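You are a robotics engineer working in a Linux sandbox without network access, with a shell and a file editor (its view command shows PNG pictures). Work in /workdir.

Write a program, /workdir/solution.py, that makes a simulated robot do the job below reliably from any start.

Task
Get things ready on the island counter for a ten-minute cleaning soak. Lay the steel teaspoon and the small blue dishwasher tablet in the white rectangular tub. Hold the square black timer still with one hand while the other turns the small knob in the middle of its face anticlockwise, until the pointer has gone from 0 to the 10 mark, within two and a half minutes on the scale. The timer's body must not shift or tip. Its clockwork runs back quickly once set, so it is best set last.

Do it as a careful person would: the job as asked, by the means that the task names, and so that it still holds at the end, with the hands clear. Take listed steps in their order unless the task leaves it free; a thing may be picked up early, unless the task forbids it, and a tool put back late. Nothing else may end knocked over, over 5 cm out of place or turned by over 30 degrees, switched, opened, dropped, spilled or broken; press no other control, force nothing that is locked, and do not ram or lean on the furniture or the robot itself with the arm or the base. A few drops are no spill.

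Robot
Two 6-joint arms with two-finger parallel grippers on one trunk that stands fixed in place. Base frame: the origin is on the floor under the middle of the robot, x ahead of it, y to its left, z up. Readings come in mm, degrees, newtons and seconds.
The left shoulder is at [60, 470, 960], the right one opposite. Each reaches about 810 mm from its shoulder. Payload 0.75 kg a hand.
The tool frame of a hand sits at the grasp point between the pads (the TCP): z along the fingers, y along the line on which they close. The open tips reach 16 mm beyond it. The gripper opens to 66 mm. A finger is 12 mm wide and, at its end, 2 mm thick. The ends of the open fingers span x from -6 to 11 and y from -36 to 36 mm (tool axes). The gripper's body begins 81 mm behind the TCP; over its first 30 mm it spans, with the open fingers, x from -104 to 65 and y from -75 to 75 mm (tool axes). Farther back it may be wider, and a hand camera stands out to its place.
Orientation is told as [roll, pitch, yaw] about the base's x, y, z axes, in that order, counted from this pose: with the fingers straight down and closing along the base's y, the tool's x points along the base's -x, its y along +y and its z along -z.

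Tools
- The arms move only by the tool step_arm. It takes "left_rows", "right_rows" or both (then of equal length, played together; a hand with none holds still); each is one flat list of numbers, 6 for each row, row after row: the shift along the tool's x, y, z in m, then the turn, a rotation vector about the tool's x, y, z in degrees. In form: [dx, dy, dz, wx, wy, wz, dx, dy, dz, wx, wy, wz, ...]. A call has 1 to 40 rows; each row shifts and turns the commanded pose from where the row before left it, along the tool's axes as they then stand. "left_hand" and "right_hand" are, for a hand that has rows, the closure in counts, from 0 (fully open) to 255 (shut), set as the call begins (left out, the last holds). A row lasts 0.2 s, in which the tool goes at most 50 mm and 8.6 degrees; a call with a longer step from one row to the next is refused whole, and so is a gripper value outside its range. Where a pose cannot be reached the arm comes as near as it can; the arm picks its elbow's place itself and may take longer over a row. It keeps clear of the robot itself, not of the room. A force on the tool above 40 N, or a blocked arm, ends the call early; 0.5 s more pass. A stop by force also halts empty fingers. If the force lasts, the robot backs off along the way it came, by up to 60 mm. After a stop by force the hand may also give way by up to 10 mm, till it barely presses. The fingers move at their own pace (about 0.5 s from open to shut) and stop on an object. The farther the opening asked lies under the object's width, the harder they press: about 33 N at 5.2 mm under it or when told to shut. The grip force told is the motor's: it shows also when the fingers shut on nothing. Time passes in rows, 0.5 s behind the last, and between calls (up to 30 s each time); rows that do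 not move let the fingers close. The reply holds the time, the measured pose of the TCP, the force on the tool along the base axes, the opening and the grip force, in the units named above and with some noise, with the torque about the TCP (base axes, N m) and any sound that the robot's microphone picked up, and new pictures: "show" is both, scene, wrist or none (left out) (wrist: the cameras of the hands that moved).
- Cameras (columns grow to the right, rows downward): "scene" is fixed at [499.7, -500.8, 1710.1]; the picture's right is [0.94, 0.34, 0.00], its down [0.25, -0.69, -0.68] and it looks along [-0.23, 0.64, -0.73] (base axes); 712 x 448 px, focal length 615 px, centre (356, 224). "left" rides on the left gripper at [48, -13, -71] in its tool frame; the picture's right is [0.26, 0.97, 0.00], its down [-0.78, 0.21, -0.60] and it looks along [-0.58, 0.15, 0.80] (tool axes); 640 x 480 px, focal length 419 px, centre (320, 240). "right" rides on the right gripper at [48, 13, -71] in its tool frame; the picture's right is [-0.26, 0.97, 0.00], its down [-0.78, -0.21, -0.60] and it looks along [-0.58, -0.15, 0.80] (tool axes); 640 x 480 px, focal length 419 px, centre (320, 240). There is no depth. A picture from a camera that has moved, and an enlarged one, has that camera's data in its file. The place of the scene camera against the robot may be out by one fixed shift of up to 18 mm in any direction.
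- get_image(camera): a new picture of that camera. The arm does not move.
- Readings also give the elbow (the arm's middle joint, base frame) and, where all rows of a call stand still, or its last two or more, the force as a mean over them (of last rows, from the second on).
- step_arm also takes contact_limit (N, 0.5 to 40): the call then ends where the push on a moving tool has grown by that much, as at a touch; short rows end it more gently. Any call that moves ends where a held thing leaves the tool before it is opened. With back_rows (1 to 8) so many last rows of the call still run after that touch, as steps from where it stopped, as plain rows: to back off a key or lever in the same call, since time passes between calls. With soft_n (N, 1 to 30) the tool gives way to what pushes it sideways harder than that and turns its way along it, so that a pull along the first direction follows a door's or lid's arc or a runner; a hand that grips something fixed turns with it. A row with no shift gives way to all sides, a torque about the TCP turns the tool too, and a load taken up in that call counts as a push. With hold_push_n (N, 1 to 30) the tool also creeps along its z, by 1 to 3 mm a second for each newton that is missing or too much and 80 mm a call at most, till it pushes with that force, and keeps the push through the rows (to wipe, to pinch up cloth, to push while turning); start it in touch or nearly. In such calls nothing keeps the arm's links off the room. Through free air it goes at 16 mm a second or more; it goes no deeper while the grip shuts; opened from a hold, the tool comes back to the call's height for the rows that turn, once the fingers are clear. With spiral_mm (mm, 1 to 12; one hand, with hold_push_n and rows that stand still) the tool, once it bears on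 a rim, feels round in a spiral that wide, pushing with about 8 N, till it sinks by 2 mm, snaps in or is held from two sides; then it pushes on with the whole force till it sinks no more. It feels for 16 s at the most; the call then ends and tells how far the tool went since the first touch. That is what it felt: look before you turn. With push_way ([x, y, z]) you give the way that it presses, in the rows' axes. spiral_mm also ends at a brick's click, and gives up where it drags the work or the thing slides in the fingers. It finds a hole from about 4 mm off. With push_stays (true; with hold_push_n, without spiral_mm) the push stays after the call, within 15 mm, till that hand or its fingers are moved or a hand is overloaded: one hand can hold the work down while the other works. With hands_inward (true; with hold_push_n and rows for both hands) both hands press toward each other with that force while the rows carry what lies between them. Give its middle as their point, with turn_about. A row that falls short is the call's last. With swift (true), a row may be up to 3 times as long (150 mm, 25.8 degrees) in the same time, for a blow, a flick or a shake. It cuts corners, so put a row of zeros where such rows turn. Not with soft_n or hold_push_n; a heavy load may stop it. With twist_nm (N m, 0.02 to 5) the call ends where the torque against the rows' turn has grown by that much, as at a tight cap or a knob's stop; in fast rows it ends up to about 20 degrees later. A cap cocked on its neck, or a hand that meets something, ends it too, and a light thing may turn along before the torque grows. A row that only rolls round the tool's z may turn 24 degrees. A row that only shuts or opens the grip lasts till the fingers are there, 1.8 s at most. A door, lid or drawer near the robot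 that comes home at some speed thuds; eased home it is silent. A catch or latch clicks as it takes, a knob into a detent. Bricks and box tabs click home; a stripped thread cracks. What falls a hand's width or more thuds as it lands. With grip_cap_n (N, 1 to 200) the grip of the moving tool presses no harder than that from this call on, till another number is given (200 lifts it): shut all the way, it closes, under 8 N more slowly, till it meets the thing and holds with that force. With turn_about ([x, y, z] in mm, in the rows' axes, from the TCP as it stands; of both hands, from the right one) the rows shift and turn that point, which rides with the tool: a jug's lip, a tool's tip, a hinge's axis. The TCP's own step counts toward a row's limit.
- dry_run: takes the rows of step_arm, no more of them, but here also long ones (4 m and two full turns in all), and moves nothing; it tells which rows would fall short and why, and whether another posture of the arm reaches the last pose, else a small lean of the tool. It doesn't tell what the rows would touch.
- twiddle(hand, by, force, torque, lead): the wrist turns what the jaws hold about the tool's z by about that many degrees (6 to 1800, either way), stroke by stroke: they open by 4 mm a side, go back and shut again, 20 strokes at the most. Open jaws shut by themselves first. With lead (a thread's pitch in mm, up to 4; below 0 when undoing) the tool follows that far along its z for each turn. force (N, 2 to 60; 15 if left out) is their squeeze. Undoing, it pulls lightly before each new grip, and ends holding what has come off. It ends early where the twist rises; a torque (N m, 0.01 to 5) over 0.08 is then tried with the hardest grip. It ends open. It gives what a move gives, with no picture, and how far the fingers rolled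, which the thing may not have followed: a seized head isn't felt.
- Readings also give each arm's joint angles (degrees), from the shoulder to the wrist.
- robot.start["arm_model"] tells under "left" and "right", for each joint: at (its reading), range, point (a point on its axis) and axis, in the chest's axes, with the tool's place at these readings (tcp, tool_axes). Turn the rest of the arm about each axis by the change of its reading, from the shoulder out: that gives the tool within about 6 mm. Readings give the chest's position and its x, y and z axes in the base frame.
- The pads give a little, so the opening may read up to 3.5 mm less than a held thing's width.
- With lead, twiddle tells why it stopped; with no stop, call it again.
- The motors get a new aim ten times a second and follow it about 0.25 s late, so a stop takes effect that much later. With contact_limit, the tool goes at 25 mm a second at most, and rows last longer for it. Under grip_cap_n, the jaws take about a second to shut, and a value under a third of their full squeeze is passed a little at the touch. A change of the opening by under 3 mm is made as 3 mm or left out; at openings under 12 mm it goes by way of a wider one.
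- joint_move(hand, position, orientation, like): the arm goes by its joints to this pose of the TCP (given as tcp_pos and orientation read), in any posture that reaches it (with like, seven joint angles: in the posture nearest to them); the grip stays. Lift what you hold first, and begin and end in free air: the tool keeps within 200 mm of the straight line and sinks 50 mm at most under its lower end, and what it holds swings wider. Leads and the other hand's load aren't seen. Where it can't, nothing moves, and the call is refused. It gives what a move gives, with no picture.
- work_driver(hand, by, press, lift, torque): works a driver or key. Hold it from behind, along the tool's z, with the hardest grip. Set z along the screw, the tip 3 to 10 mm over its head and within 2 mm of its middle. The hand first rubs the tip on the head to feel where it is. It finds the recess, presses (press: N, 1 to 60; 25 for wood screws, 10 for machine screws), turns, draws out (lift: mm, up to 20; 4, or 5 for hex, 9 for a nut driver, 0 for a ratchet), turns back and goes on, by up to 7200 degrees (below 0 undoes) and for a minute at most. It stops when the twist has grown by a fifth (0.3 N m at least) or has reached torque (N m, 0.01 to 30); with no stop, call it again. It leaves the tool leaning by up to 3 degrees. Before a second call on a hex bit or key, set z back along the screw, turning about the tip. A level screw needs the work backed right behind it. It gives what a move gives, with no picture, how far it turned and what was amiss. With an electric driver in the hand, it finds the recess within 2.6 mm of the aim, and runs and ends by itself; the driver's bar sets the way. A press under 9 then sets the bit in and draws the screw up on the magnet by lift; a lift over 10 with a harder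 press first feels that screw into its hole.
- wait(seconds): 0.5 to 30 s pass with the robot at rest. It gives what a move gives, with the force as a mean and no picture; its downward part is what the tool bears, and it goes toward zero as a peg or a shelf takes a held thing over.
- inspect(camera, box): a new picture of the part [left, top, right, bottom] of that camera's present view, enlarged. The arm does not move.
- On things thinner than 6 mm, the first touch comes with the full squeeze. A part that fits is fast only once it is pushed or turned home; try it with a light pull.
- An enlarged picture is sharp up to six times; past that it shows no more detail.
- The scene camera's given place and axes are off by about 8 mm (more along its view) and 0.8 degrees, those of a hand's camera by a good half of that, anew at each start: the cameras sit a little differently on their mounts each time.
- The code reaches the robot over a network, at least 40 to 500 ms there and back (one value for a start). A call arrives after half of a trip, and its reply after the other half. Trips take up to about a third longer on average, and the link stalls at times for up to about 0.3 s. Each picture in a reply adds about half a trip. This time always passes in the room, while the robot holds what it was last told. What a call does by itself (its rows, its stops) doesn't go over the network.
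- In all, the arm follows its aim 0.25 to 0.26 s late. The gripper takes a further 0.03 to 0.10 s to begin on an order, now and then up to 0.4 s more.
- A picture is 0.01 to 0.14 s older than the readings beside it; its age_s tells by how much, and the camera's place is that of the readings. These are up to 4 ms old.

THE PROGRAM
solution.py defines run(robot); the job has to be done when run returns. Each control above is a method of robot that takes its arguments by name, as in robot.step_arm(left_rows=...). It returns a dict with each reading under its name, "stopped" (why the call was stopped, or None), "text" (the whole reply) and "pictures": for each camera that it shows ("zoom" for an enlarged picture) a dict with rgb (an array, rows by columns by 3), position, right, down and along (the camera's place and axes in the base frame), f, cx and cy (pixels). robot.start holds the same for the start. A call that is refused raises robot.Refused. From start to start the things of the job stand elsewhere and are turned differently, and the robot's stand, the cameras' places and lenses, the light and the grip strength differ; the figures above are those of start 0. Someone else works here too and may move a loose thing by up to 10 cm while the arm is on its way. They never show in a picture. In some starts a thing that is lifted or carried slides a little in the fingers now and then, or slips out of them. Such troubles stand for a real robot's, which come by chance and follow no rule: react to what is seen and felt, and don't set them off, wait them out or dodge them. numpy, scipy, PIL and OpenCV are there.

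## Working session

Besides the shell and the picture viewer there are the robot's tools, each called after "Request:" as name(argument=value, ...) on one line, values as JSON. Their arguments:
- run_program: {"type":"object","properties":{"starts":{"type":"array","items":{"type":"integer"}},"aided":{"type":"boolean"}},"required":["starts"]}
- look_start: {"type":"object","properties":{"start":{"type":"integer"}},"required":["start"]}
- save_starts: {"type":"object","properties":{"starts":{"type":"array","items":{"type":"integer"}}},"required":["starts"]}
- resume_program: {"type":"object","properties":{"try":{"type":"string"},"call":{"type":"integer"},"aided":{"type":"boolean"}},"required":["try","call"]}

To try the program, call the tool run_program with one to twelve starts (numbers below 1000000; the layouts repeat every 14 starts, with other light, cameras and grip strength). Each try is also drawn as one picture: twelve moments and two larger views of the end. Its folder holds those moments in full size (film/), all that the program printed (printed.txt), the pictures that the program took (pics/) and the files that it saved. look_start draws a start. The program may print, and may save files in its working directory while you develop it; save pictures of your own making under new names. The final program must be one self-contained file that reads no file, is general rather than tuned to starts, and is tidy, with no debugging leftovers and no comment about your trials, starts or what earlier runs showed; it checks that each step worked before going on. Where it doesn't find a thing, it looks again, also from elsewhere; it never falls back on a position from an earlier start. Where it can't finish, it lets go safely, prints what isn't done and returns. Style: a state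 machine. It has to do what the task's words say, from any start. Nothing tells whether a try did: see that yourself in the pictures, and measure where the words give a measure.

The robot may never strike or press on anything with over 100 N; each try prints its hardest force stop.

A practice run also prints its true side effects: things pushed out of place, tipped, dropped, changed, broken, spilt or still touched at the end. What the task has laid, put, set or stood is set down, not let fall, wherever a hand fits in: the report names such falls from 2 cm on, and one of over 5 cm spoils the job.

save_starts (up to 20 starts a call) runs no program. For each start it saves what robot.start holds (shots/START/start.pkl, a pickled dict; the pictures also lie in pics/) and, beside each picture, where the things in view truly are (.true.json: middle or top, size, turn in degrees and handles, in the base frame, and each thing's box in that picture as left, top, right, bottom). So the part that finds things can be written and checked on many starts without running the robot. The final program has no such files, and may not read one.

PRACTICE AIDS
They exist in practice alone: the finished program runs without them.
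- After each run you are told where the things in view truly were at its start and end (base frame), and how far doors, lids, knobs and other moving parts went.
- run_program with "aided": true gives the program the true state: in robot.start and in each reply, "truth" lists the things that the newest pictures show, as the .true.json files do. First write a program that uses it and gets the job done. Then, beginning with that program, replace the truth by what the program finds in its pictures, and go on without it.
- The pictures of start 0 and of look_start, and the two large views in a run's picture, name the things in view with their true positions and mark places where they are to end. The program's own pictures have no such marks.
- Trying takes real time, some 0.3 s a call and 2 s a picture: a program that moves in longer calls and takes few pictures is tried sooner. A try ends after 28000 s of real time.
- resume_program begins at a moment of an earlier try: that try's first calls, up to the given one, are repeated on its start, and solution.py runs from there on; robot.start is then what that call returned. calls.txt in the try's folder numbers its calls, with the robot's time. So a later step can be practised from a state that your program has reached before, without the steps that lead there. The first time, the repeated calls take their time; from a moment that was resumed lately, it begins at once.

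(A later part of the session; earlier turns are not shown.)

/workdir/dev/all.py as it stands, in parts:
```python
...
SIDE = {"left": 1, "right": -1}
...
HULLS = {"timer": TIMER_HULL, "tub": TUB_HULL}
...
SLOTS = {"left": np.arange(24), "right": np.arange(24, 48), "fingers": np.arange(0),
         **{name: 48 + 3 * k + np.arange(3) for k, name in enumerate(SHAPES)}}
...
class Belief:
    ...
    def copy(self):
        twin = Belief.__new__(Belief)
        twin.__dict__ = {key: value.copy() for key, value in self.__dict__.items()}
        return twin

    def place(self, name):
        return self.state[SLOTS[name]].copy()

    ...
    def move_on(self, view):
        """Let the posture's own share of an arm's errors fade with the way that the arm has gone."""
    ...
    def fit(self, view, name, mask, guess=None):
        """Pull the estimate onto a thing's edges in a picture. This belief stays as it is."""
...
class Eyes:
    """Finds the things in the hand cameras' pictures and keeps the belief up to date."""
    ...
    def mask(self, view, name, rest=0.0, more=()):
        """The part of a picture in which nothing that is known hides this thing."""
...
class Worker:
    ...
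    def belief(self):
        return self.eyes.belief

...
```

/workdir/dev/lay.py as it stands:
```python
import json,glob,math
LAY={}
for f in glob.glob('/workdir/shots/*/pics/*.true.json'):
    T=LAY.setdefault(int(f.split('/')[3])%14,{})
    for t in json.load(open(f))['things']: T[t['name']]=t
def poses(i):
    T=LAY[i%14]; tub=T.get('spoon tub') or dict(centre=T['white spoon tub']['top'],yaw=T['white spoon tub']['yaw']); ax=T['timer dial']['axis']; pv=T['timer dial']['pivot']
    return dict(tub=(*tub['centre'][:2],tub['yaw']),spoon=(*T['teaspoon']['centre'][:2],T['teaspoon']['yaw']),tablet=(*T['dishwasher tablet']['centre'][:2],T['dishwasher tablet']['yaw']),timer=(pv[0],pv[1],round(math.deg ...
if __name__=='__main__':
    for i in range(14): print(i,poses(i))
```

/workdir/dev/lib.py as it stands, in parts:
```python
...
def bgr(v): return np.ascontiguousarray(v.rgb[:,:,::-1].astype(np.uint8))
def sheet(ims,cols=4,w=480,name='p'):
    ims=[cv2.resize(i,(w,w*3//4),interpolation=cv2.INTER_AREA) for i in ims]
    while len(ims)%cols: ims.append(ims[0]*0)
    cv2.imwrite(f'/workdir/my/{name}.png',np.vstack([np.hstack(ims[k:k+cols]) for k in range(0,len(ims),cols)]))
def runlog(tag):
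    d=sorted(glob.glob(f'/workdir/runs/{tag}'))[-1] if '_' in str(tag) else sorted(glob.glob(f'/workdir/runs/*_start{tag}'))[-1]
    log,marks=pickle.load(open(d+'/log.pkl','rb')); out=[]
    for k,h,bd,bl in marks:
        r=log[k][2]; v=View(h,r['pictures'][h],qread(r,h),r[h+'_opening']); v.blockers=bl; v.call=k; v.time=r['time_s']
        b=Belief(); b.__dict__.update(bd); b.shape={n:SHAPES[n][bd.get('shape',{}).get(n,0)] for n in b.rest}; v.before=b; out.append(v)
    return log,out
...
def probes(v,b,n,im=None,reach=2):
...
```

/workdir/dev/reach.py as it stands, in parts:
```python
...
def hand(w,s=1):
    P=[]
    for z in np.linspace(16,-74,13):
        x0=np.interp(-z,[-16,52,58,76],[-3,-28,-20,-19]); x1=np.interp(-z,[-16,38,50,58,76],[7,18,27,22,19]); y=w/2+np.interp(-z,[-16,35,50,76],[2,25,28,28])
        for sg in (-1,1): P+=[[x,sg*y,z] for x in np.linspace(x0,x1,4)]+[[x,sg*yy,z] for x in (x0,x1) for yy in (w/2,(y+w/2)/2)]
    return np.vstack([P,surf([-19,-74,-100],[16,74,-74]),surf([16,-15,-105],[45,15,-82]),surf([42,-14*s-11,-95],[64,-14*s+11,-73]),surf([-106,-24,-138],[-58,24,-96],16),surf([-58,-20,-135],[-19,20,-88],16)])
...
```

Request:
run_program(starts=[56,57,58,59,60,61,63,64,65,66,67,69])

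```text
start 56: the program ran to its end; ended at 210 s after 72 calls; force stops 0; side effects: none; picture: runs/017_start56/film.png
truly, at the start (base frame, mm): teaspoon middle [331.0, 124.0, 956.0], turned 27.0 degrees; white spoon tub top [490.0, 120.0, 954.0], turned 0.0 degrees; dishwasher tablet middle [343.0, 34.0, 958.0], turned -3.0 degrees; visual timer middle [465.0, -91.0, 1048.0], turned -87.0 degrees; timer dial middle [421.0, -94.0, 1048.0], turned to 0.0 degrees (shut 0.0, open 330.0); spoon tub middle [490.0, 120.0, 984.0], turned 0.0 degrees; muffin cup middle [410.0, 104.0, 801.0], turned -180.0 degrees; muffin cup middle [510.0, 103.0, 801.0], turned -180.0 degrees
truly, at the end (base frame, mm): teaspoon middle [493.0, 108.0, 960.0], turned 20.0 degrees; dishwasher tablet middle [460.0, 145.0, 962.0], turned 89.0 degrees; visual timer middle [464.0, -93.0, 1048.0], turned -87.0 degrees; timer dial middle [419.0, -95.0, 1048.0], turned to 57.5 degrees (shut 0.0, open 330.0); spoon tub middle [490.0, 120.0, 984.0], turned 0.0 degrees; muffin cup middle [410.0, 104.0, 801.0], turned -180.0 degrees; muffin cup middle [510.0, 103.0, 801.0], turned -180.0 degrees; island baking cupboard top drawer middle [610.0, 93.0, 811.0], slid to 0.0 (shut 0.0, open 225.0); muffin cup middle [609.0, 103.0, 801.0], turned -180.0 degrees; muffin cup middle [709.0, 105.0, 801.0], turned -180.0 degrees
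truly, parts that move: timer dial turns from 0 (shut) to 330 (open) degrees: 0 at the start, 0 to 67.5 on the way, 57.5 at the end; island baking cupboard top drawer slides from 0 (shut) to 225 (open) mm: 0 at the start, 0 to 0 on the way, 0 at the end
The spoon and the tablet are in the tub, and the timer is set.
take pick seek:spo pick seek:tab seek:tim turn cpu 25 calls 73

start 57: the program ran to its end; ended at 312 s after 103 calls; force stops 0; side effects: none; picture: runs/017_start57/film.png
truly, at the start (base frame, mm): teaspoon middle [380.0, 30.0, 955.0], turned 0.0 degrees; white spoon tub top [666.0, 64.0, 954.0], turned 94.0 degrees; dishwasher tablet middle [431.0, 110.0, 958.0], turned -5.0 degrees; visual timer middle [410.0, -105.0, 1048.0], turned 126.0 degrees; timer dial middle [446.0, -79.0, 1048.0], turned to 0.0 degrees (shut 0.0, open 330.0); spoon tub middle [666.0, 64.0, 984.0], turned 94.0 degrees
truly, at the end (base frame, mm): teaspoon middle [657.0, 75.0, 960.0], turned -79.0 degrees; white spoon tub top [664.0, 63.0, 954.0], turned 94.0 degrees; dishwasher tablet middle [691.0, 95.0, 962.0], turned 5.0 degrees; visual timer middle [411.0, -104.0, 1048.0], turned 125.0 degrees; timer dial middle [447.0, -79.0, 1048.0], turned to 57.4 degrees (shut 0.0, open 330.0); spoon tub middle [664.0, 63.0, 984.0], turned 94.0 degrees
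truly, parts that move: timer dial turns from 0 (shut) to 330 (open) degrees: 0 at the start, 0 to 69 on the way, 57.4 at the end; island baking cupboard top drawer slides from 0 (shut) to 225 (open) mm: 0 at the start, 0 to 0 on the way, 0 at the end
The spoon and the tablet are in the tub, and the timer is set.
take slid seek:tub pick seek:spo pick seek:tab slid seek:tub seek:tim turn turn cpu 40 calls 104

start 58: the program ran to its end; ended at 216 s after 71 calls; force stops 0; side effects: none; picture: runs/017_start58/film.png
truly, at the start (base frame, mm): teaspoon middle [410.0, 192.0, 956.0], turned -93.0 degrees; white spoon tub top [609.0, 200.0, 954.0], turned 98.0 degrees; dishwasher tablet middle [369.0, 71.0, 958.0], turned 2.0 degrees; visual timer middle [510.0, 3.0, 1048.0], turned -5.0 degrees; timer dial middle [506.0, -41.0, 1048.0], turned to 0.0 degrees (shut 0.0, open 330.0); spoon tub middle [609.0, 200.0, 984.0], turned 98.0 degrees
truly, at the end (base frame, mm): teaspoon middle [621.0, 196.0, 960.0], turned -68.0 degrees; white spoon tub top [609.0, 200.0, 954.0], turned 98.0 degrees; dishwasher tablet middle [595.0, 208.0, 967.0], turned 11.0 degrees; visual timer middle [511.0, 4.0, 1048.0], turned -5.0 degrees; timer dial middle [507.0, -40.0, 1048.0], turned to 58.4 degrees (shut 0.0, open 330.0); spoon tub middle [609.0, 200.0, 984.0], turned 98.0 degrees
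truly, parts that move: timer dial turns from 0 (shut) to 330 (open) degrees: 0 at the start, 0 to 68.4 on the way, 58.4 at the end
The spoon and the tablet are in the tub, and the timer is set.
take pick seek:spo pick seek:tab seek:tim turn cpu 30 calls 72

start 59: the program ran to its end; ended at 339 s after 112 calls; force stops 0; side effects: none; picture: runs/017_start59/film.png
truly, at the start (base frame, mm): teaspoon middle [384.0, 56.0, 956.0], turned 18.0 degrees; white spoon tub top [632.0, 17.0, 954.0], turned -1.0 degrees; dishwasher tablet middle [415.0, -105.0, 958.0], turned -92.0 degrees; visual timer middle [506.0, -160.0, 1048.0], turned -92.0 degrees; timer dial middle [462.0, -159.0, 1048.0], turned to 0.0 degrees (shut 0.0, open 330.0)
truly, at the end (base frame, mm): teaspoon middle [630.0, 21.0, 960.0], turned -12.0 degrees; visual timer middle [505.0, -160.0, 1048.0], turned -91.0 degrees; timer dial middle [460.0, -160.0, 1048.0], turned to 59.4 degrees (shut 0.0, open 330.0); spoon tub middle [630.0, 19.0, 984.0], turned -3.0 degrees; island baking cupboard top drawer middle [660.0, 43.0, 811.0], slid to 0.0 (shut 0.0, open 225.0)
truly, parts that move: timer dial turns from 0 (shut) to 330 (open) degrees: 0 at the start, 0 to 68.6 on the way, 59.4 at the end; island baking cupboard top drawer slides from 0 (shut) to 225 (open) mm: 0 at the start, 0 to 0 on the way, 0 at the end
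The spoon and the tablet are in the tub, and the timer is set.
take slid seek:tub pick seek:spo pick seek:tab pick seek:tab slid seek:tub seek:tim turn cpu 58 calls 113

start 60: the program ran to its end; ended at 733 s after 208 calls; force stops 0; side effects: none; picture: runs/017_start60/film.png
truly, at the start (base frame, mm): teaspoon middle [380.0, 180.0, 955.0], turned 0.0 degrees; white spoon tub top [658.0, 195.0, 954.0], turned 163.0 degrees; dishwasher tablet middle [396.0, 237.0, 958.0], turned -3.0 degrees; visual timer middle [403.0, 36.0, 1048.0], turned 47.0 degrees; timer dial middle [435.0, 5.0, 1048.0], turned to 0.0 degrees (shut 0.0, open 330.0); spoon tub middle [658.0, 195.0, 984.0], turned 163.0 degrees
truly, at the end (base frame, mm): teaspoon middle [657.0, 208.0, 960.0], turned -3.0 degrees; white spoon tub top [660.0, 194.0, 954.0], turned 163.0 degrees; dishwasher tablet middle [634.0, 180.0, 962.0], turned -35.0 degrees; visual timer middle [407.0, 36.0, 1048.0], turned 44.0 degrees; timer dial middle [439.0, 4.0, 1048.0], turned to 49.1 degrees (shut 0.0, open 330.0); spoon tub middle [660.0, 194.0, 984.0], turned 163.0 degrees
truly, parts that move: timer dial turns from 0 (shut) to 330 (open) degrees: 0 at the start, 0 to 68.2 on the way, 49.1 at the end; island baking cupboard top drawer slides from 0 (shut) to 225 (open) mm: 0 at the start, 0 to 0 on the way, 0 at the end
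The spoon and the tablet are in the tub, and the timer is set.
take sear sear pick seek:tub seek:tub seek:spo pick seek:tub seek:spo sear seek:tub seek:tab seek:tim seek:tim seek:tim seek:tim seek:tim turn cpu 88 calls 209

start 61: the program ran to its end; ended at 449 s after 127 calls; force stops 3, the hardest at 40 N; side effects: none; picture: runs/017_start61/film.png
truly, at the start (base frame, mm): teaspoon middle [472.0, 29.0, 956.0], turned 42.0 degrees; white spoon tub top [721.0, 171.0, 954.0], turned -105.0 degrees; dishwasher tablet middle [513.0, -61.0, 958.0], turned -179.0 degrees; visual timer middle [581.0, -20.0, 1048.0], turned -90.0 degrees; timer dial middle [537.0, -20.0, 1048.0], turned to 0.0 degrees (shut 0.0, open 330.0)
truly, at the end (base frame, mm): teaspoon middle [720.0, 177.0, 960.0], turned 80.0 degrees; white spoon tub top [707.0, 174.0, 954.0], turned -99.0 degrees; dishwasher tablet middle [700.0, 188.0, 968.0], turned 170.0 degrees; visual timer middle [581.0, -22.0, 1048.0], turned -91.0 degrees; timer dial middle [536.0, -21.0, 1048.0], turned to 58.1 degrees (shut 0.0, open 330.0); spoon tub middle [707.0, 174.0, 984.0], turned -99.0 degrees
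truly, parts that move: timer dial turns from 0 (shut) to 330 (open) degrees: 0 at the start, 0 to 68.6 on the way, 58.1 at the end; island baking cupboard top drawer slides from 0 (shut) to 225 (open) mm: 0 at the start, 0 to 0 on the way, 0 at the end
The spoon and the tablet are in the tub, and the timer is set.
take slid seek:tub pick seek:spo pick seek:spo pick seek:tab pick seek:tab slid seek:tub seek:tim turn cpu 122 calls 128

start 63: the program ran to its end; ended at 256 s after 72 calls; force stops 0; side effects: none; picture: runs/017_start63/film.png
truly, at the start (base frame, mm): teaspoon middle [382.0, -83.0, 955.0], turned -2.0 degrees; white spoon tub top [514.0, 46.0, 954.0], turned -5.0 degrees; dishwasher tablet middle [379.0, -22.0, 958.0], turned -151.0 degrees; visual timer middle [494.0, -211.0, 1048.0], turned -130.0 degrees; timer dial middle [461.0, -182.0, 1048.0], turned to 0.0 degrees (shut 0.0, open 330.0); spoon tub middle [514.0, 46.0, 984.0], turned -5.0 degrees
truly, at the end (base frame, mm): teaspoon middle [518.0, 47.0, 960.0], turned -2.0 degrees; white spoon tub top [514.0, 46.0, 954.0], turned -5.0 degrees; dishwasher tablet middle [500.0, 21.0, 962.0], turned -171.0 degrees; visual timer middle [494.0, -212.0, 1048.0], turned -131.0 degrees; timer dial middle [460.0, -183.0, 1048.0], turned to 55.6 degrees (shut 0.0, open 330.0); spoon tub middle [514.0, 46.0, 984.0], turned -5.0 degrees; island baking cupboard top drawer middle [660.0, -7.0, 811.0], slid to 0.0 (shut 0.0, open 225.0)
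truly, parts that move: timer dial turns from 0 (shut) to 330 (open) degrees: 0 at the start, 0 to 66.2 on the way, 55.6 at the end; island baking cupboard top drawer slides from 0 (shut) to 225 (open) mm: 0 at the start, 0 to 0 on the way, 0 at the end
The spoon and the tablet are in the tub, and the timer is set.
take pick seek:spo pick seek:tab seek:tim turn cpu 61 calls 73

start 64: the program ran to its end; ended at 285 s after 91 calls; force stops 0; side effects: none; picture: runs/017_start64/film.png
truly, at the start (base frame, mm): teaspoon middle [376.0, 9.0, 956.0], turned -57.0 degrees; white spoon tub top [663.0, 137.0, 954.0], turned 8.0 degrees; dishwasher tablet middle [372.0, 138.0, 958.0], turned 31.0 degrees; visual timer middle [535.0, -103.0, 1048.0], turned 2.0 degrees; timer dial middle [536.0, -147.0, 1048.0], turned to 0.0 degrees (shut 0.0, open 330.0); spoon tub middle [663.0, 137.0, 984.0], turned 8.0 degrees
truly, at the end (base frame, mm): teaspoon middle [655.0, 131.0, 960.0], turned 2.0 degrees; white spoon tub top [660.0, 136.0, 954.0], turned 7.0 degrees; dishwasher tablet middle [642.0, 98.0, 962.0], turned 7.0 degrees; visual timer middle [536.0, -102.0, 1048.0], turned 2.0 degrees; timer dial middle [538.0, -146.0, 1048.0], turned to 58.7 degrees (shut 0.0, open 330.0); spoon tub middle [660.0, 136.0, 984.0], turned 7.0 degrees
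truly, parts that move: timer dial turns from 0 (shut) to 330 (open) degrees: 0 at the start, 0 to 68.1 on the way, 58.7 at the end
The spoon and the tablet are in the tub, and the timer is set.
take pick seek:spo slid seek:tub pick seek:tab slid seek:tub seek:tim turn cpu 52 calls 92

start 65: the program ran to its end; ended at 224 s after 70 calls; force stops 0; side effects: none; picture: runs/017_start65/film.png
truly, at the start (base frame, mm): teaspoon middle [470.0, 162.0, 956.0], turned -79.0 degrees; white spoon tub top [636.0, 287.0, 954.0], turned -81.0 degrees; dishwasher tablet middle [493.0, 19.0, 958.0], turned -161.0 degrees; visual timer middle [622.0, 21.0, 1048.0], turned -53.0 degrees; timer dial middle [586.0, -5.0, 1048.0], turned to 0.0 degrees (shut 0.0, open 330.0); spoon tub middle [636.0, 287.0, 984.0], turned -81.0 degrees
truly, at the end (base frame, mm): teaspoon middle [646.0, 286.0, 960.0], turned -66.0 degrees; white spoon tub top [636.0, 287.0, 954.0], turned -81.0 degrees; dishwasher tablet middle [652.0, 327.0, 966.0], turned -173.0 degrees; visual timer middle [621.0, 21.0, 1048.0], turned -53.0 degrees; timer dial middle [585.0, -6.0, 1048.0], turned to 58.6 degrees (shut 0.0, open 330.0); spoon tub middle [636.0, 287.0, 984.0], turned -81.0 degrees
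truly, parts that move: timer dial turns from 0 (shut) to 330 (open) degrees: 0 at the start, 0 to 68.4 on the way, 58.6 at the end; island baking cupboard top drawer slides from 0 (shut) to 225 (open) mm: 0 at the start, 0 to 0 on the way, 0 at the end
The spoon and the tablet are in the tub, and the timer is set.
take pick seek:spo pick seek:tab seek:tim turn cpu 42 calls 71

start 66: the program ran to its end; ended at 275 s after 80 calls; force stops 0; side effects: none; picture: runs/017_start66/film.png
truly, at the start (base frame, mm): teaspoon middle [316.0, 84.0, 956.0], turned 113.0 degrees; white spoon tub top [602.0, 73.0, 954.0], turned -156.0 degrees; dishwasher tablet middle [333.0, -176.0, 958.0], turned -151.0 degrees; visual timer middle [547.0, -136.0, 1048.0], turned -139.0 degrees; timer dial middle [518.0, -103.0, 1048.0], turned to 0.0 degrees (shut 0.0, open 330.0); spoon tub middle [602.0, 73.0, 984.0], turned -156.0 degrees
truly, at the end (base frame, mm): teaspoon middle [560.0, 76.0, 960.0], turned -153.0 degrees; white spoon tub top [564.0, 90.0, 954.0], turned -155.0 degrees; dishwasher tablet middle [544.0, 106.0, 962.0], turned -144.0 degrees; visual timer middle [547.0, -137.0, 1048.0], turned -139.0 degrees; timer dial middle [518.0, -103.0, 1048.0], turned to 56.9 degrees (shut 0.0, open 330.0); spoon tub middle [564.0, 90.0, 984.0], turned -155.0 degrees; island baking cupboard top drawer middle [610.0, 43.0, 811.0], slid to 0.0 (shut 0.0, open 225.0)
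truly, parts that move: timer dial turns from 0 (shut) to 330 (open) degrees: 0 at the start, 0 to 67.8 on the way, 56.9 at the end; island baking cupboard top drawer slides from 0 (shut) to 225 (open) mm: 0 at the start, 0 to 0 on the way, 0 at the end
The spoon and the tablet are in the tub, and the timer is set.
take pick seek:spo slid seek:tub pick seek:tab seek:tim turn cpu 64 calls 81

start 67: the program ran to its end; ended at 244 s after 81 calls; force stops 0; side effects: none; picture: runs/017_start67/film.png
truly, at the start (base frame, mm): teaspoon middle [492.0, 294.0, 956.0], turned -27.0 degrees; white spoon tub top [686.0, 257.0, 954.0], turned -173.0 degrees; dishwasher tablet middle [542.0, 181.0, 958.0], turned -128.0 degrees; visual timer middle [472.0, 69.0, 1048.0], turned -7.0 degrees; timer dial middle [467.0, 25.0, 1048.0], turned to 0.0 degrees (shut 0.0, open 330.0); spoon tub middle [686.0, 257.0, 984.0], turned -173.0 degrees
truly, at the end (base frame, mm): teaspoon middle [679.0, 260.0, 960.0], turned -2.0 degrees; white spoon tub top [686.0, 257.0, 954.0], turned -173.0 degrees; visual timer middle [472.0, 69.0, 1048.0], turned -7.0 degrees; timer dial middle [467.0, 25.0, 1048.0], turned to 59.3 degrees (shut 0.0, open 330.0); spoon tub middle [686.0, 257.0, 984.0], turned -173.0 degrees
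truly, parts that move: timer dial turns from 0 (shut) to 330 (open) degrees: 0 at the start, 0 to 68.6 on the way, 59.3 at the end
The spoon and the tablet are in the tub, and the timer is set.
take pick seek:spo pick seek:tab seek:tim seek:tub seek:tim turn cpu 40 calls 82

start 69: the program ran to its end; ended at 241 s after 77 calls; force stops 0; side effects: none; picture: runs/017_start69/film.png
truly, at the start (base frame, mm): teaspoon middle [331.0, -88.0, 955.0], turned 5.0 degrees; white spoon tub top [560.0, 115.0, 954.0], turned -106.0 degrees; dishwasher tablet middle [431.0, 38.0, 958.0], turned 21.0 degrees; visual timer middle [499.0, -86.0, 1048.0], turned -151.0 degrees; timer dial middle [478.0, -47.0, 1048.0], turned to 0.0 degrees (shut 0.0, open 330.0); spoon tub middle [560.0, 115.0, 984.0], turned -106.0 degrees; muffin cup middle [410.0, 104.0, 801.0], turned -180.0 degrees; muffin cup middle [510.0, 103.0, 801.0], turned -180.0 degrees
truly, at the end (base frame, mm): teaspoon middle [582.0, 119.0, 960.0], turned 60.0 degrees; white spoon tub top [560.0, 117.0, 954.0], turned -106.0 degrees; dishwasher tablet middle [551.0, 138.0, 967.0], turned -21.0 degrees; visual timer middle [499.0, -85.0, 1048.0], turned -151.0 degrees; timer dial middle [478.0, -46.0, 1048.0], turned to 58.4 degrees (shut 0.0, open 330.0); spoon tub middle [560.0, 117.0, 984.0], turned -106.0 degrees; muffin cup middle [510.0, 103.0, 801.0], turned -180.0 degrees; muffin cup middle [410.0, 104.0, 801.0], turned -180.0 degrees; island baking cupboard top drawer middle [610.0, 93.0, 811.0], slid to 0.0 (shut 0.0, open 225.0); muffin cup middle [709.0, 105.0, 801.0], turned -180.0 degrees
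truly, parts that move: timer dial turns from 0 (shut) to 330 (open) degrees: 0 at the start, 0 to 68.3 on the way, 58.4 at the end; island baking cupboard top drawer slides from 0 (shut) to 225 (open) mm: 0 at the start, 0 to 0 on the way, 0 at the end
The spoon and the tablet are in the tub, and the timer is set.
take pick seek:tub seek:spo pick seek:tab seek:tim turn cpu 38 calls 78
```

```bash
cd /workdir && cat runs/017_start60/trace.txt | cut -c1-220
```

```text
   5.3 #4 take_stock stock 
  59.0 #23 search spoon ['spoon']
     look l 65.9 timer:51/86 tub:0/10 tablet:56/56*[-1.6 -0.3  0. ]
     look r 65.9 timer:59/65*[ 0.4 -0.5  0. ] tub:206/208*[-1.3  0.  -0.1] tablet:56/56*[ 3.1 -1.4 -0. ]
     look l 65.9 timer:1/65 tub:60/60*[-0.3  0.7  0.6]
     look r 65.9 timer:20/35 tub:246/251*[-0.2 -0.2 -0.5]
     look l 65.9 timer:7/57
     look r 65.9 timer:171/173*[ 0.5  0.  -0.2] tub:256/259*[-0.8 -0.2 -0.3]
     look l 65.9 timer:11/28 tub:151/194*[-0.9  0.3 -1. ] tablet:56/56
     look r 65.9 
 138.8 #43 search spoon ['spoon']
     look l 65.9 timer:59/100 tub:181/259 tablet:56/56*[-1.7  0.3  0.1]
     look r 65.9 timer:32/37*[-0.6 -0.5  0.4]
     look l 65.9 timer:21/63 tub:136/185
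     look r 65.9 timer:37/41*[ 0.2  0.7 -0.4] tub:184/186*[0.1 0.3 0.9]
     look l 65.9 timer:19/100 tub:8/31
     look r 65.9 timer:232/234*[-0.3 -0.  -0. ] tub:143/143*[ 0.1 -0.   0. ] tablet:23/23
     look l 65.9 tub:88/124 tablet:56/56*[-3.6  4.5 -1.2]
     look r 65.9 timer:47/48*[-0.1 -0.5 -0.1]
     found spoon [374.2 187.   -2.4] 0.0 0 moved [374.2 187.   -2.4]
 212.6 #63 plan_transfer spoon 
 212.6 #63 approach spoon  plan l 3.3 [ -0.3   3.2  32.9  -1.3  -0.3  -7.2  -0.1   0.4 199.8   1.   -0.6   2.5   0.   12.9]
     look l 30.0 tablet:0/41 spoon:59/72*[-8.4 -8.7  0.9]
 233.0 #66 pick spoon 
     entered [ 1.3  0.5 -1.9] dz 2.3
     grip 5.7
 240.3 #69 carry_over spoon 
     look l 5.6 tub:1/49
 246.8 #71 seek spoon ['tub']
     look l 5.6 tub:47/67
     look l 5.6 timer:5/15 tub:48/52*[-14.2   7.    0.3]
     found tub [644.7 204.1 -15.9] 0.0 0 moved [-14.2   7.    0.3]
 267.5 #76 carry_over spoon 
     look l 5.6 tub:10/49
 285.4 #79 seek spoon ['tub']
     look l 5.6 timer:4/21 tub:110/124*[-0.5 -5.6 -0.3] tablet:0/10
     found tub [644.2 198.5 -16.2] 0.0 0 moved [-0.5 -5.6 -0.3]
 302.1 #82 carry_over spoon 
     look l 5.6 tub:48/51*[ 0.7 -8.8 -2.6]
 318.8 #85 lay spoon  plan l 2.4 [ -0.3   3.2  32.9  -1.3  -0.3  -7.2  -0.1   0.4 199.8   1.   -0.6   2.5   0.   12.9]
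     entered [ 0.1 -0.5 -1.3] dz 1.1
 325.5 #88 seek spoon ['spoon']
     look l 65.5 tub:65/87
     found spoon [643.1 205.7 355. ] 4.0 0 moved [277.   26.8 356.3]
 330.1 #91 plan_transfer tablet 
 330.1 #91 approach tablet  plan l 10.8 [ -0.    0.8 -23.4  -0.3   0.1 -13.8  -0.3  -0.6  -3.6 -12.4  -5.    4.7   0.5   4.6]
     look l 51.5 tub:47/95 tablet:43/44*[-7.3 -2.3 -1.7]
 343.1 #93 pick tablet 
     entered [-1.1 -1.4 -1.4] dz 1.8
     grip 25.6
 351.8 #96 carry_over tablet 
     look l 25.6 tub:16/28 spoon:44/58
 356.8 #98 seek tablet ['tub']
     look l 25.6 timer:4/21 tub:128/136*[ 2.1 10.6  2.3]
     found tub [647.5 200.4 -16.5] 0.0 0 moved [ 2.1 10.6  2.3]
 365.7 #100 seek tablet ['spoon']
     look l 25.6 tub:60/116
     look l 25.6 timer:0/18 tub:135/142*[-0.4 -1.   0.2]
     look l 25.6 timer:0/24 tub:44/65
 382.7 #106 search tablet ['spoon']
     look l 25.6 timer:25/51 tub:117/251
     look r 65.9 timer:27/32*[-0.4 -0.2  0.2] tub:61/61
     look l 25.6 timer:35/47 tub:78/89*[0.5 0.7 0.7]
     look r 65.9 timer:31/37*[0.5 0.6 0.1] tub:128/198
     look l 25.6 timer:24/47
     look r 65.9 timer:187/194*[-0.5 -0.1 -0.2] tub:93/147
     look l 25.6 timer:7/35 tub:65/73*[ 3.1 -1.4 -0.8]
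     look r 65.9 timer:78/78*[-0.1 -0.1  0. ]
     found spoon [659.  210.9 356.7] 4.0 0 moved [15.8  4.7  1.8]
 449.8 #126 carry_over tablet 
     look l 25.6 tub:12/22 spoon:18/48
 461.9 #128 seek tablet ['tub']
     look l 25.6 tub:99/120
     look l 25.6 timer:6/19 tub:73/80*[-2.9  1.9  0.6]
     found tub [647.5 200.6 -15.9] 0.0 0 moved [-2.9  1.9  0.6]
 474.6 #132 carry_over tablet 
     look l 25.6 tub:9/21 spoon:13/50
 486.9 #134 lay tablet  plan l 13.3 [ -0.    0.8 -23.4  -0.3   0.   -0.1  -0.3  -0.7  -9.5 -14.   -7.4   7.1   0.2   4.6]
     entered [-1.1  0.3  2. ] dz -1.2
 493.6 #137 seek tablet ['tablet']
     look l 65.7 tub:50/166 spoon:23/72
     found tablet [620.6 178.1   0. ] 4.0 0 moved [235.5 -60.    5.5]
 502.1 #140 plan_timer timer 
 502.1 #140 seek timer ['timer']
     look l 65.7 timer:76/78*[-5.4  0.8  0.2] tub:109/130*[2.1 0.2 0.3] tablet:22/22
     found timer [404.3  30.6 317.3] 0.0 0 moved [-5.4  0.8  0.2]
 513.8 #143 plan_timer timer 
 513.8 #143 hold_timer timer  plan r 5.3 [-64.2 -55.   18.5] hold 6.4 [-82.4   4.7 -11.5   0.4   8.8] 72
     look r 46.1 timer:77/82*[ 2.2  0.2 -0.2] tub:8/22
     look l 65.7 timer:18/63
 530.8 #147 seek timer ['timer']
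     look r 65.9 timer:117/124*[-0.9  1.1  0.2] tub:149/150*[ 4.2 -2.9 -0.7] spoon:56/62*[-6.3  2.1 -0.3]
     found timer [405.6  31.9 317.3] 0.0 0 moved [-0.9  1.1  0.2]
 549.3 #152 plan_timer timer 
 549.3 #152 hold_timer timer  plan r 5.8 [-64.2 -55.   18. ] hold 6.1 [-84.4   6.6 -11.    0.1   8.6] 72
     look r 46.1 timer:77/82*[ 0.6 -0.2 -0.2] tub:20/20
     look l 65.7 timer:3/64
 572.3 #157 seek timer ['timer']
     look r 65.9 timer:119/126*[0.2 0.1 0. ] tub:167/167*[ 1.  -0.7 -0.1] spoon:56/60*[-0.2 -0.7  0.1]
     found timer [406.4  31.8 317.1] 0.0 0 moved [0.2 0.1 0. ]
 584.2 #161 plan_timer timer 
 584.2 #161 hold_timer timer  plan r 5.7 [-64.1 -54.5  18.6] hold 6.3 [-84.4   6.5 -11.3   0.3   9.3] 72
     look r 46.1 timer:76/83*[ 0.1 -0.3 -0. ] tub:18/18
     look l 65.7 timer:2/63
 605.0 #166 seek timer ['timer']
     look r 65.9 timer:70/100 tub:231/237*[ 0.4 -0.2  0.2] spoon:55/61*[ 0.4 -0.  -0.2]
     look r 65.9 timer:57/63*[ 0.6 -0.3  0.4] tub:180/186*[ 0.1 -0.  -0. ] spoon:30/32*[-0.3  0.   0.2]
     found timer [407.2  31.2 317.5] 0.0 0 moved [ 0.7 -0.3  0.4]
 634.5 #174 plan_timer timer 
 634.5 #174 hold_timer timer  plan r 6.1 [-64.1 -55.   19.3] hold 6.0 [-85.9   7.7 -11.    0.4   9.1] 72
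     look r 46.1 timer:76/81*[-0.2  0.3 -0.3] tub:0/11
     look l 65.7 timer:3/65
 654.7 #179 seek timer ['timer']
     look r 65.9 timer:71/100 tub:176/181*[ 0.4 -0.2 -0.1] spoon:49/54*[ 0.3 -0.2 -0.1]
     look r 65.9 timer:60/66*[ 0.4 -0.2  0.3] tub:184/188*[ 0.  -0.1  0.1] spoon:21/23
     found timer [407.4  31.2 317.5] 0.0 0 moved [ 0.4 -0.3  0.3]
 670.3 #185 plan_timer timer 
 670.3 #185 hold_timer timer  plan r 6.0 [-64.1 -54.9  19.3] hold 6.1 [-86.2   7.8 -11.    0.8   8.7] 72
     look r 46.1 timer:77/83*[-0.1  0.1 -0.4] tub:13/13
     look l 65.7 timer:5/64
     entered [ 2.1 -0.9  2. ] dz -2.4
     grip 48.2
 700.6 #195 turn_knob timer 
     look r 46.1 timer:37/71
     pointer -2.6
     entered [ 0.7 -0.3 -0.3] dz 0.4
     grip 23.0
 719.3 #202 check_pointer timer 
     look r 46.1 timer:16/44 tub:98/125*[-0.3  0.1 -0.3]
     pointer None
     look r 65.9 timer:78/98*[0.1 0.9 0.6] tub:38/38*[-0.4  0.3  0.1]
     pointer 54.3
 728.8 #206 let_go timer 
     look r 65.9 timer:81/109*[0.3 0.2 0.1] tub:37/38*[ 0.3 -0.2 -0. ]
     pointer 50.1
 733.0 #209 finish timer 
```

```bash
cd /workdir && grep -n -B6 -A3 STOPPED runs/017_start61/trace.txt | cut -c1-260; echo ------; grep -n -A12 plan_timer runs/017_start67/trace.txt | cut -c1-200 | head -50; echo -----; sed -n 1,16p runs/017_start69/trace.txt | cut -c1-200; cat dev/lib.py | head -80
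```

```text
15-     entered [-2.1 -0.2 -0.1] dz 1.6
16-     grip 7.2
17- 160.9 #40 carry_over spoon 
18-     look r 7.2 tub:99/100*[ 0.2  0.1 -0. ]
19- 165.0 #42 lay spoon  plan r 15.9 [ -1.    1.2 -49.2  -4.5   0.6 -14.9  -0.    0.6   1.4   4.5  -8.1   0.    0.4   1.1]
20-     entered [0.3 0.3 2. ] dz -1.3
21:STOPPED 44 stopped in row 3 (right hand): the force on the tool passed its limit at 40 N (the readings are from after the stop); the commanded pose is now the measured one
22:STOPPED 45 stopped in row 4 (right hand): the force on the tool passed its limit at 40 N (the readings are from after the stop); the commanded pose is now the measured one
23- 175.7 #47 seek spoon ['spoon']
24-     look r 65.9 timer:52/58*[-0.4 -0.3  0.1] tub:134/162*[ 0.5 -0.1  0. ]
25-     found spoon [484.8 182.5  56.7] 0.0 0 moved [ 11.9 153.6  15.1]
--
44-     grip 25.8
45- 274.9 #70 carry_over tablet 
46-     look r 25.8 tub:25/25*[-0.3 -0.5 -0.1]
47- 281.0 #72 lay tablet  plan r 30.9 [ -0.1   0.2  36.   -5.    0.   -3.9  -0.1   0.5 152.5 -25.    8.4   0.    0.3   0.6]
48-     entered [-1.5 -0.8  1.1] dz -1.2
49- 292.0 #77 seek tablet ['tablet']
50:STOPPED 77 stopped in row 3 (right hand): the force on the tool passed its limit at 40 N (the readings are from after the stop); the commanded pose is now the measured one
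51-     look r 65.9 timer:33/33*[-0.2  0.4 -0.2] tub:129/130*[ 0.8 -0.2  0.2]
52-     found tablet [482.  153.6  29.8] 0.0 0 moved [ -31.4  214.8 -151.2]
53- 309.8 #82 plan_transfer tablet 
------
28: 153.5 #50 plan_timer timer 
29- 153.5 #50 seek timer ['timer']
30-     look l 65.5 timer:100/100*[-0.3  0.6  0. ] tub:131/131*[ 0.5 -0.3 -0.4] spoon:37/39*[ 0.  -0.5 -0.3]
31-     found timer [474.5  65.7 263.4] 0.0 0 moved [-0.3  0.6  0. ]
32: 166.3 #53 plan_timer timer 
33- 166.3 #53 hold_timer timer  plan r 2.2 [35.5  0.1  8.4] hold 1.7 [95.9 -7.1 -0.   1.   1. ] 72
34-     look r 45.9 timer:84/86*[ 0.1  0.4 -0.2]
35-     look l 65.5 timer:50/50*[-0.  -0.1  0.1] tub:21/139
36- 183.1 #57 seek timer ['tub']
37-     look l 65.5 tub:160/183*[-0.3  0.9 -0. ] tablet:25/56 spoon:70/71*[-0.4  0.2  0.3]
38-     found tub [688.2 263.9   6.8] 0.0 0 moved [-0.3  0.9 -0. ]
39: 195.6 #60 plan_timer timer 
40- 195.6 #60 seek timer ['timer']
41-     look l 65.5 timer:93/100*[ 0.3 -0.2 -0. ] tub:111/111*[-0.5 -0.3  0.5] tablet:27/39 spoon:13/13
42-     found timer [474.8  65.8 263.3] 0.0 0 moved [ 0.3 -0.2 -0. ]
43: 199.6 #62 plan_timer timer 
44- 199.6 #62 hold_timer timer  plan r 2.2 [35.8  0.   7. ] hold 1.7 [81.6 -7.6  0.1  1.3  0. ] 72
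45-     look r 45.9 timer:85/87*[ 0.   0.1 -0.2]
46-     look l 65.5 timer:42/42*[-0.2 -0.1  0.2] tub:184/204*[-0.2  0.2  0.4]
47-     entered [-0.5  0.2  0.2] dz 0.4
48-     grip 44.8
49- 224.4 #71 turn_knob timer 
50-     look r 45.9 timer:82/87*[ 0.2  0.1 -0. ]
51-     pointer -0.0
52-     entered [ 0.2 -0.   0.7] dz -0.1
53-     grip 23.0
54- 239.7 #78 check_pointer timer 
55-     look r 46.2 timer:84/89*[-0.4 -0.1 -0. ] tub:0/11
-----
   5.8 #4 take_stock stock 
  58.6 #23 plan_transfer spoon 
  58.6 #23 approach spoon  plan l 10.2 [  0.1   3.7  21.   12.    0.2   6.8   0.1  -0.3 -89.5  11.7  -8.8   0.    0.    9.1]
     look l 29.9 spoon:56/60*[-2.5 -1.3 -0.3]
  95.0 #26 pick spoon 
     entered [ 0.9  2.2 -1.5] dz 2.1
     grip 5.4
 103.2 #30 carry_over spoon 
     look l 5.4 tub:0/10
 110.6 #32 seek spoon ['tub']
     look l 5.4 timer:40/40*[-0.7  0.7  0. ] tub:71/71*[-0.5 -0.  -0. ] tablet:56/56*[ 0.9  0.2 -0.2]
     found tub [562.4 116.5  74.2] 0.0 0 moved [-0.5 -0.  -0. ]
 123.3 #35 carry_over spoon 
     look l 5.3 tub:0/10
 136.1 #38 lay spoon  plan l 7.3 [  0.1   3.7  21.   12.    0.2   6.8   0.1  -0.3 -89.5  11.7  -8.8   0.    0.    9.1]
     entered [ 0.6  2.  -2.5] dz 3.2
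import glob,pickle,sys,time
def source(parts='p*'): return ''.join(open(f).read() for f in sorted(glob.glob(f'/workdir/src/{parts}.py')))
import os
exec(compile(source(os.environ.get('PARTS','p*')),'all.py','exec'))
open('/workdir/dev/all.py','w').write(source())
np.set_printoptions(precision=1, suppress=True, linewidth=200)
from lay import poses as _poses
def truth(s):
    t=_poses(s); x,y,a=t['timer']; t['timer']=(x-23*np.cos(np.radians(a)),y-23*np.sin(np.radians(a)),a); return {k:np.array(v,float) for k,v in t.items()}
def load(s): return pickle.load(open(sorted(glob.glob(f'/workdir/runs/*_start{s}/log.pkl'))[-1],'rb'))
def qread(r,h): return np.delete(np.array(r[h+'_joint angles'],float),2)
def survey(s):
    return [View(t[5:],r['pictures'][t[5:]],qread(r,t[5:]),66.) for t,_,r in pickle.load(open(sorted(glob.glob(f'/workdir/runs/*_start{s}/log.pkl'))[0],'rb')) if t.startswith('view_') and r['pictures']]
def draw(im,dbg,k=1):
    px,n,m,f,noise=dbg[:5]
    for p,mm,ff,nn in zip(px,m,f,noise):
        cv2.circle(im,(int(p[0]*k*16),int(p[1]*k*16)),20,(0,255,0) if ff and abs(mm)<1.2*nn else (0,0,255),-1,cv2.LINE_AA,4)
def bgr(v): return np.ascontiguousarray(v.rgb[:,:,::-1].astype(np.uint8))
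def sheet(ims,cols=4,w=480,name='p'):
    ims=[cv2.resize(i,(w,w*3//4),interpolation=cv2.INTER_AREA) for i in ims]
    while len(ims)%cols: ims.append(ims[0]*0)
    cv2.imwrite(f'/workdir/my/{name}.png',np.vstack([np.hstack(ims[k:k+cols]) for k in range(0,len(ims),cols)]))
def runlog(tag):
    d=sorted(glob.glob(f'/workdir/runs/{tag}'))[-1] if '_' in str(tag) else sorted(glob.glob(f'/workdir/runs/*_start{tag}'))[-1]
    log,marks=pickle.load(open(d+'/log.pkl','rb')); out=[]
    for k,h,bd,bl in marks:
        r=log[k][2]; v=View(h,r['pictures'][h],qread(r,h),r[h+'_opening']); v.blockers=bl; v.call=k; v.time=r['time_s']
        b=Belief(); b.__dict__.update(bd); b.shape={n:SHAPES[n][bd.get('shape',{}).get(n,0)] for n in b.rest}; v.before=b; out.append(v)
    return log,out
def overlay(v,b,names=None):
    im=bgr(v); E=Eyes(); E.belief=b
    for n in names or b.rest:
        if n not in b.rest: continue
        P=undo(b.camera(v))@b.pose(n); pts=carry(P,outline(b.shape[n].edges,P)[0]); ok=v.shows(E.mask(v,n,b.rest[n]),pts)
        for p in v.pixels(pts[ok]): cv2.circle(im,(int(p[0]*16),int(p[1]*16)),20,(0,255,0),-1,cv2.LINE_AA,4)
    cv2.putText(im,f'{v.hand[0]} {v.call} {v.time}',(5,25),0,0.8,(0,255,255),2)
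    return im
def probes(v,b,n,im=None,reach=2):
    im=bgr(v) if im is None else im; E=Eyes(); E.belief=b
    P=undo(b.camera(v))@b.pose(n); pts,nr,lk=outline(b.shape[n].edges,P); pts=carry(P,pts); ok=v.shows(E.mask(v,n,b.rest[n]),pts)
    if ok.sum()<2: return im
    pts,nr,lk=pts[ok],nr[ok],lk[ok]; px=v.pixels(pts); noise=np.hypot(.7,.3*v.focal/pts[:,2])
    off,found=edge_offsets(v,b.shape[n].contrast,v.signal(b.shape[n].channel),px,nr,lk,reach*np.median(noise)/.7)
    for p,o,f,nn,d in zip(px,off,found,noise,nr):
        c=(0,255,0) if f and abs(o)<np.hypot(.75,2*np.sqrt(nn**2-.49)) else (0,200,255) if f else (0,0,255)
        cv2.circle(im,(int(p[0]*16),int(p[1]*16)),24,c,-1,cv2.LINE_AA,4)
    return im
def surveyed(tag):
    tag=str(tag); s=int(tag.split('start')[-1]); V=survey(s) if 140<=s<154 else runlog(tag)[1][:8]
    views={h:[v for v in V if v.hand==h] for h in SIDE}; V=[views[hand][k] for k in (3, 2, 1, 0) for hand in SIDE]
    E=Eyes(); d=pickle.load(open(f'/tmp/belief_{tag}.pkl','rb')); d['shape']={n:SHAPES[n][0] for n in d['shape']}; E.belief.__dict__.update(d)
    return E,V
TAGS=[str(k) for k in range(140,154)]+'012_start2 013_start0 013_start1 013_start3 013_start4 013_start5 013_start7'.split()
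View.call=View.time=0
```

```bash
cd /workdir/dev && export OMP_NUM_THREADS=1 OPENBLAS_NUM_THREADS=1 && cat t2.py && cat > t7.py <<'E'
from lib import *
log,V=runlog('017_start60')
b=V[8].before
for h in SIDE: print(h, b.state[SLOTS[h]])
print({n:b.place(n) for n in b.shape})
ims=[]
for v in V[:8]:
    im=bgr(v)
    for n in b.shape: im=probes(v,b,n,im)
    cv2.putText(im,f'{v.hand[0]} {v.call}',(5,25),0,0.8,(0,255,255),2)
    ims.append(im)
sheet(ims,4,480)
E
python t7.py
```

```text
from lib import *
from multiprocessing import Pool
cv2.setNumThreads(1)
def one(tag):
    out=[];t=time.time(); s=int(tag.split('start')[-1])
    V=survey(s) if 140<=s<154 else runlog(tag)[1][:8]
    E=Eyes(); tr=truth(s)
    views={h:[v for v in V if v.hand==h] for h in SIDE}
    for h in SIDE: E.calibrate_mount(views[h])
    V=[views[hand][k] for k in (3, 2, 1, 0) for hand in SIDE]
    out.append(E.calibrate_arms(V))
    if not out[0]: return tag+' FAILED'
    for name in ('tablet','spoon'): E.locate(V,name,*WORK_AREA)
    E.belief.counter=E.counter_edges(V)
    for name in SHAPES:
        e=E.belief.place(name)-tr[name]; e[2]=wrap(e[2],SHAPES[name][0].symmetry); out.append(f'{name} {e if name in E.belief.shape else None}')
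    out.append(''.join(str(sum(E.belief.fit(v,n,E.mask(v,n)).good for v in V if v.hand==h)) for h in SIDE for n in E.belief.shape))
    out.append(np.array([E.belief.inside_counter(E.belief.place(n)) for n in E.belief.shape]).round())
    d=dict(E.belief.__dict__); d['shape']=list(d['shape'])
    pickle.dump(d,open(f'/tmp/belief_{tag}.pkl','wb'))
    return f'{tag} {time.time()-t:.0f}s '+' '.join(map(str,out))
with Pool(2) as p:
    for o in p.imap(one,sys.argv[1:] or TAGS+'014_start14 014_start15 014_start17 014_start18'.split()): print(o)
left [  1.2  -0.2  -0.1  -2.4   2.2   1.1 -12.4   4.2  -0.2  -0.    0.   -0.   -0.   -0.   -0.    0.   -0.   -0.   -1.1   3.3   9.7  -0.1   0.1  -0.1]
right [-0.3  0.3 -0.   1.3  1.8  0.9 12.5 -4.6  2.6  0.   0.   0.   0.   0.   0.  -0.   0.  -0.   5.4 -2.5 -4.9  0.1 -0.2  0. ]
{'tub': array([663.9, 195.3, -15.9]), 'timer': array([413.6,  29.5, 317.3]), 'tablet': array([396.8, 237.5,  -2.9])}
```

View /workdir/my/p.png

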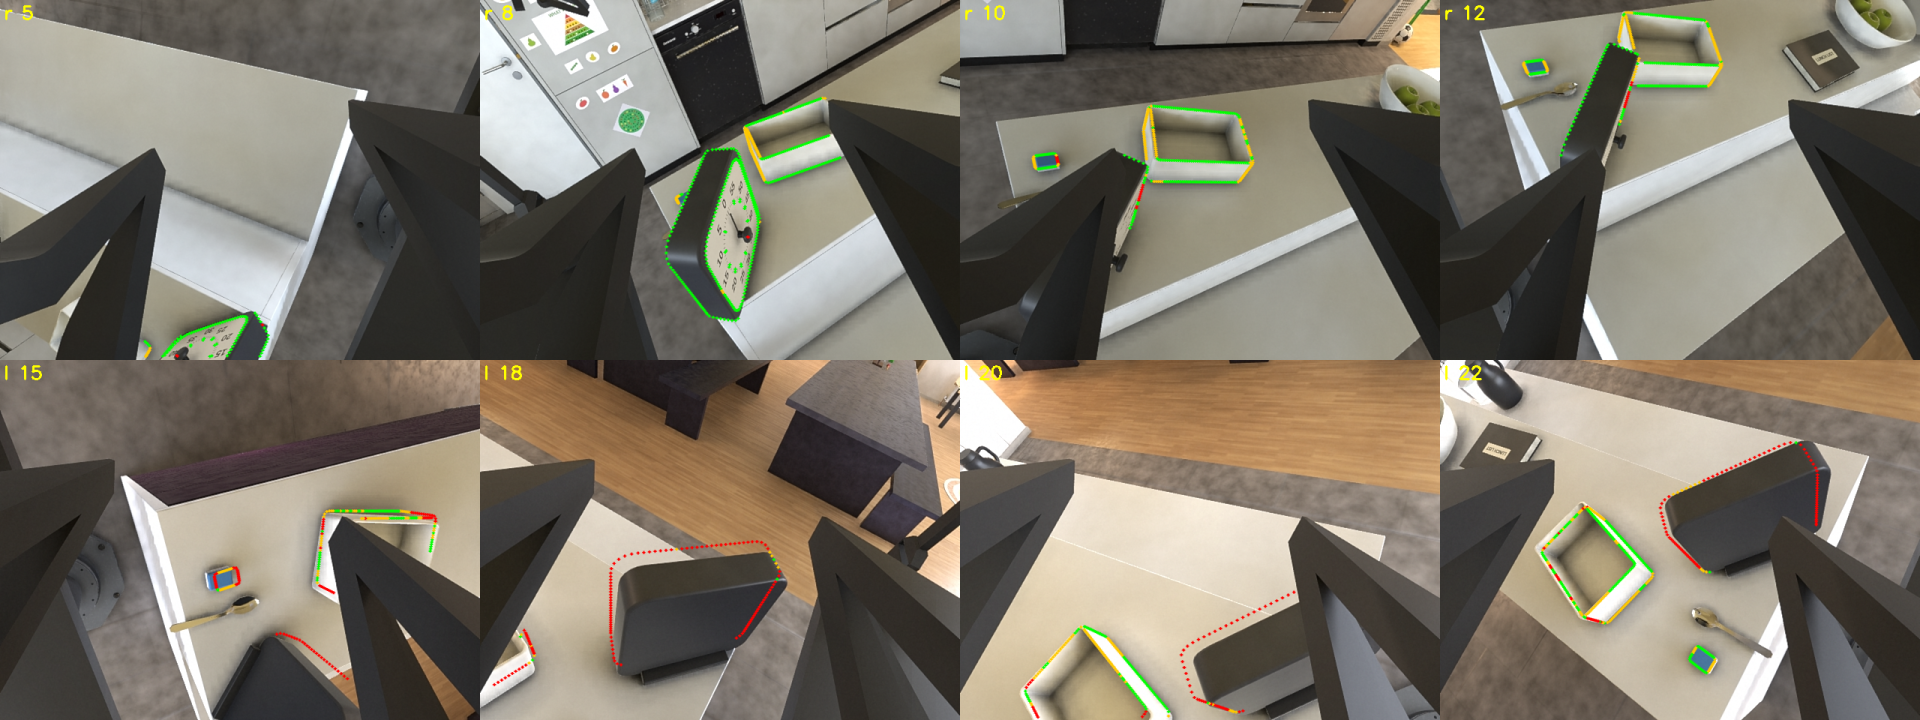

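```bash
cd /workdir/dev && export OMP_NUM_THREADS=1 OPENBLAS_NUM_THREADS=1 && ls ../runs | tail -40 | tr '\n' ' ' && cat > t7.py <<'E'
from lib import *
from multiprocessing import Pool
cv2.setNumThreads(1)
def agreement(E,V):
    out={}
    for h in SIDE:
        b=E.belief.copy(); H=P=0
        for v in V:
            if v.hand==h:
                b.move_on(v)
                for n in HULLS:
                    f=b.fit(v,n,E.mask(v,n)); H+=f.hits; P+=f.probes
        out[h]=(round(H/P,2),P)
    return out
def one(d):
    tag=d.split('/')[-1]
    try: log,V=runlog(tag)
    except Exception as e: return tag+' nolog'
    if len(V)<9: return tag+' short'
    E=Eyes(); E.belief=V[8].before
    return f'{tag} {agreement(E,V[:8])}'
with Pool(2) as p:
    for o in p.imap(one,sorted(glob.glob('/workdir/runs/01[4-7]_*'))): print(o)
E
python t7.py
```

```text
010_start152 010_start153 011_start141 011_start143 011_start146 012_start2 013_start0 013_start1 013_start3 013_start4 013_start5 013_start7 014_start14 014_start15 014_start17 014_start18 015_start20 015_start22 015_start23 015_start24 015_start29 015_start47 016_start25 016_start27 016_start34 016_start48 016_start49 016_start54 017_start56 017_start57 017_start58 017_start59 017_start60 017_start61 017_start63 017_start64 017_start65 017_start66 017_start67 017_start69 014_start14 {'left': (0.92, 1167), 'right': (0.94, 1094)}
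014_start15 {'left': (0.92, 1007), 'right': (0.91, 941)}
014_start17 {'left': (0.91, 1411), 'right': (0.97, 1142)}
014_start18 {'left': (0.97, 809), 'right': (0.96, 1090)}
015_start20 {'left': (0.96, 1451), 'right': (0.98, 959)}
015_start22 {'left': (0.9, 882), 'right': (0.95, 1162)}
015_start23 {'left': (0.93, 1100), 'right': (0.98, 1137)}
015_start24 {'left': (0.98, 1481), 'right': (0.97, 1288)}
015_start29 {'left': (0.89, 1028), 'right': (0.91, 889)}
015_start47 {'left': (0.9, 1345), 'right': (0.98, 1119)}
016_start25 {'left': (0.96, 790), 'right': (0.97, 1208)}
016_start27 {'left': (0.93, 1337), 'right': (0.89, 922)}
016_start34 {'left': (0.96, 1497), 'right': (0.97, 958)}
016_start48 {'left': (0.97, 1487), 'right': (0.97, 993)}
016_start49 {'left': (0.94, 1436), 'right': (0.95, 1196)}
016_start54 {'left': (0.9, 1001), 'right': (0.96, 1419)}
017_start56 {'left': (0.92, 1099), 'right': (0.96, 1035)}
017_start57 {'left': (0.86, 1063), 'right': (0.96, 897)}
017_start58 {'left': (0.97, 835), 'right': (0.97, 1307)}
017_start59 {'left': (0.91, 1440), 'right': (0.98, 1138)}
017_start60 {'left': (0.6, 871), 'right': (0.95, 1096)}
017_start61 {'left': (0.89, 1355), 'right': (0.97, 1103)}
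017_start63 {'left': (0.92, 1456), 'right': (0.95, 1263)}
017_start64 {'left': (0.94, 880), 'right': (0.96, 1105)}
017_start65 {'left': (0.93, 1062), 'right': (0.92, 1167)}
017_start66 {'left': (0.98, 1444), 'right': (0.97, 1219)}
017_start67 {'left': (0.94, 785), 'right': (0.98, 1218)}
017_start69 {'left': (0.98, 1342), 'right': (0.81, 939)}
```

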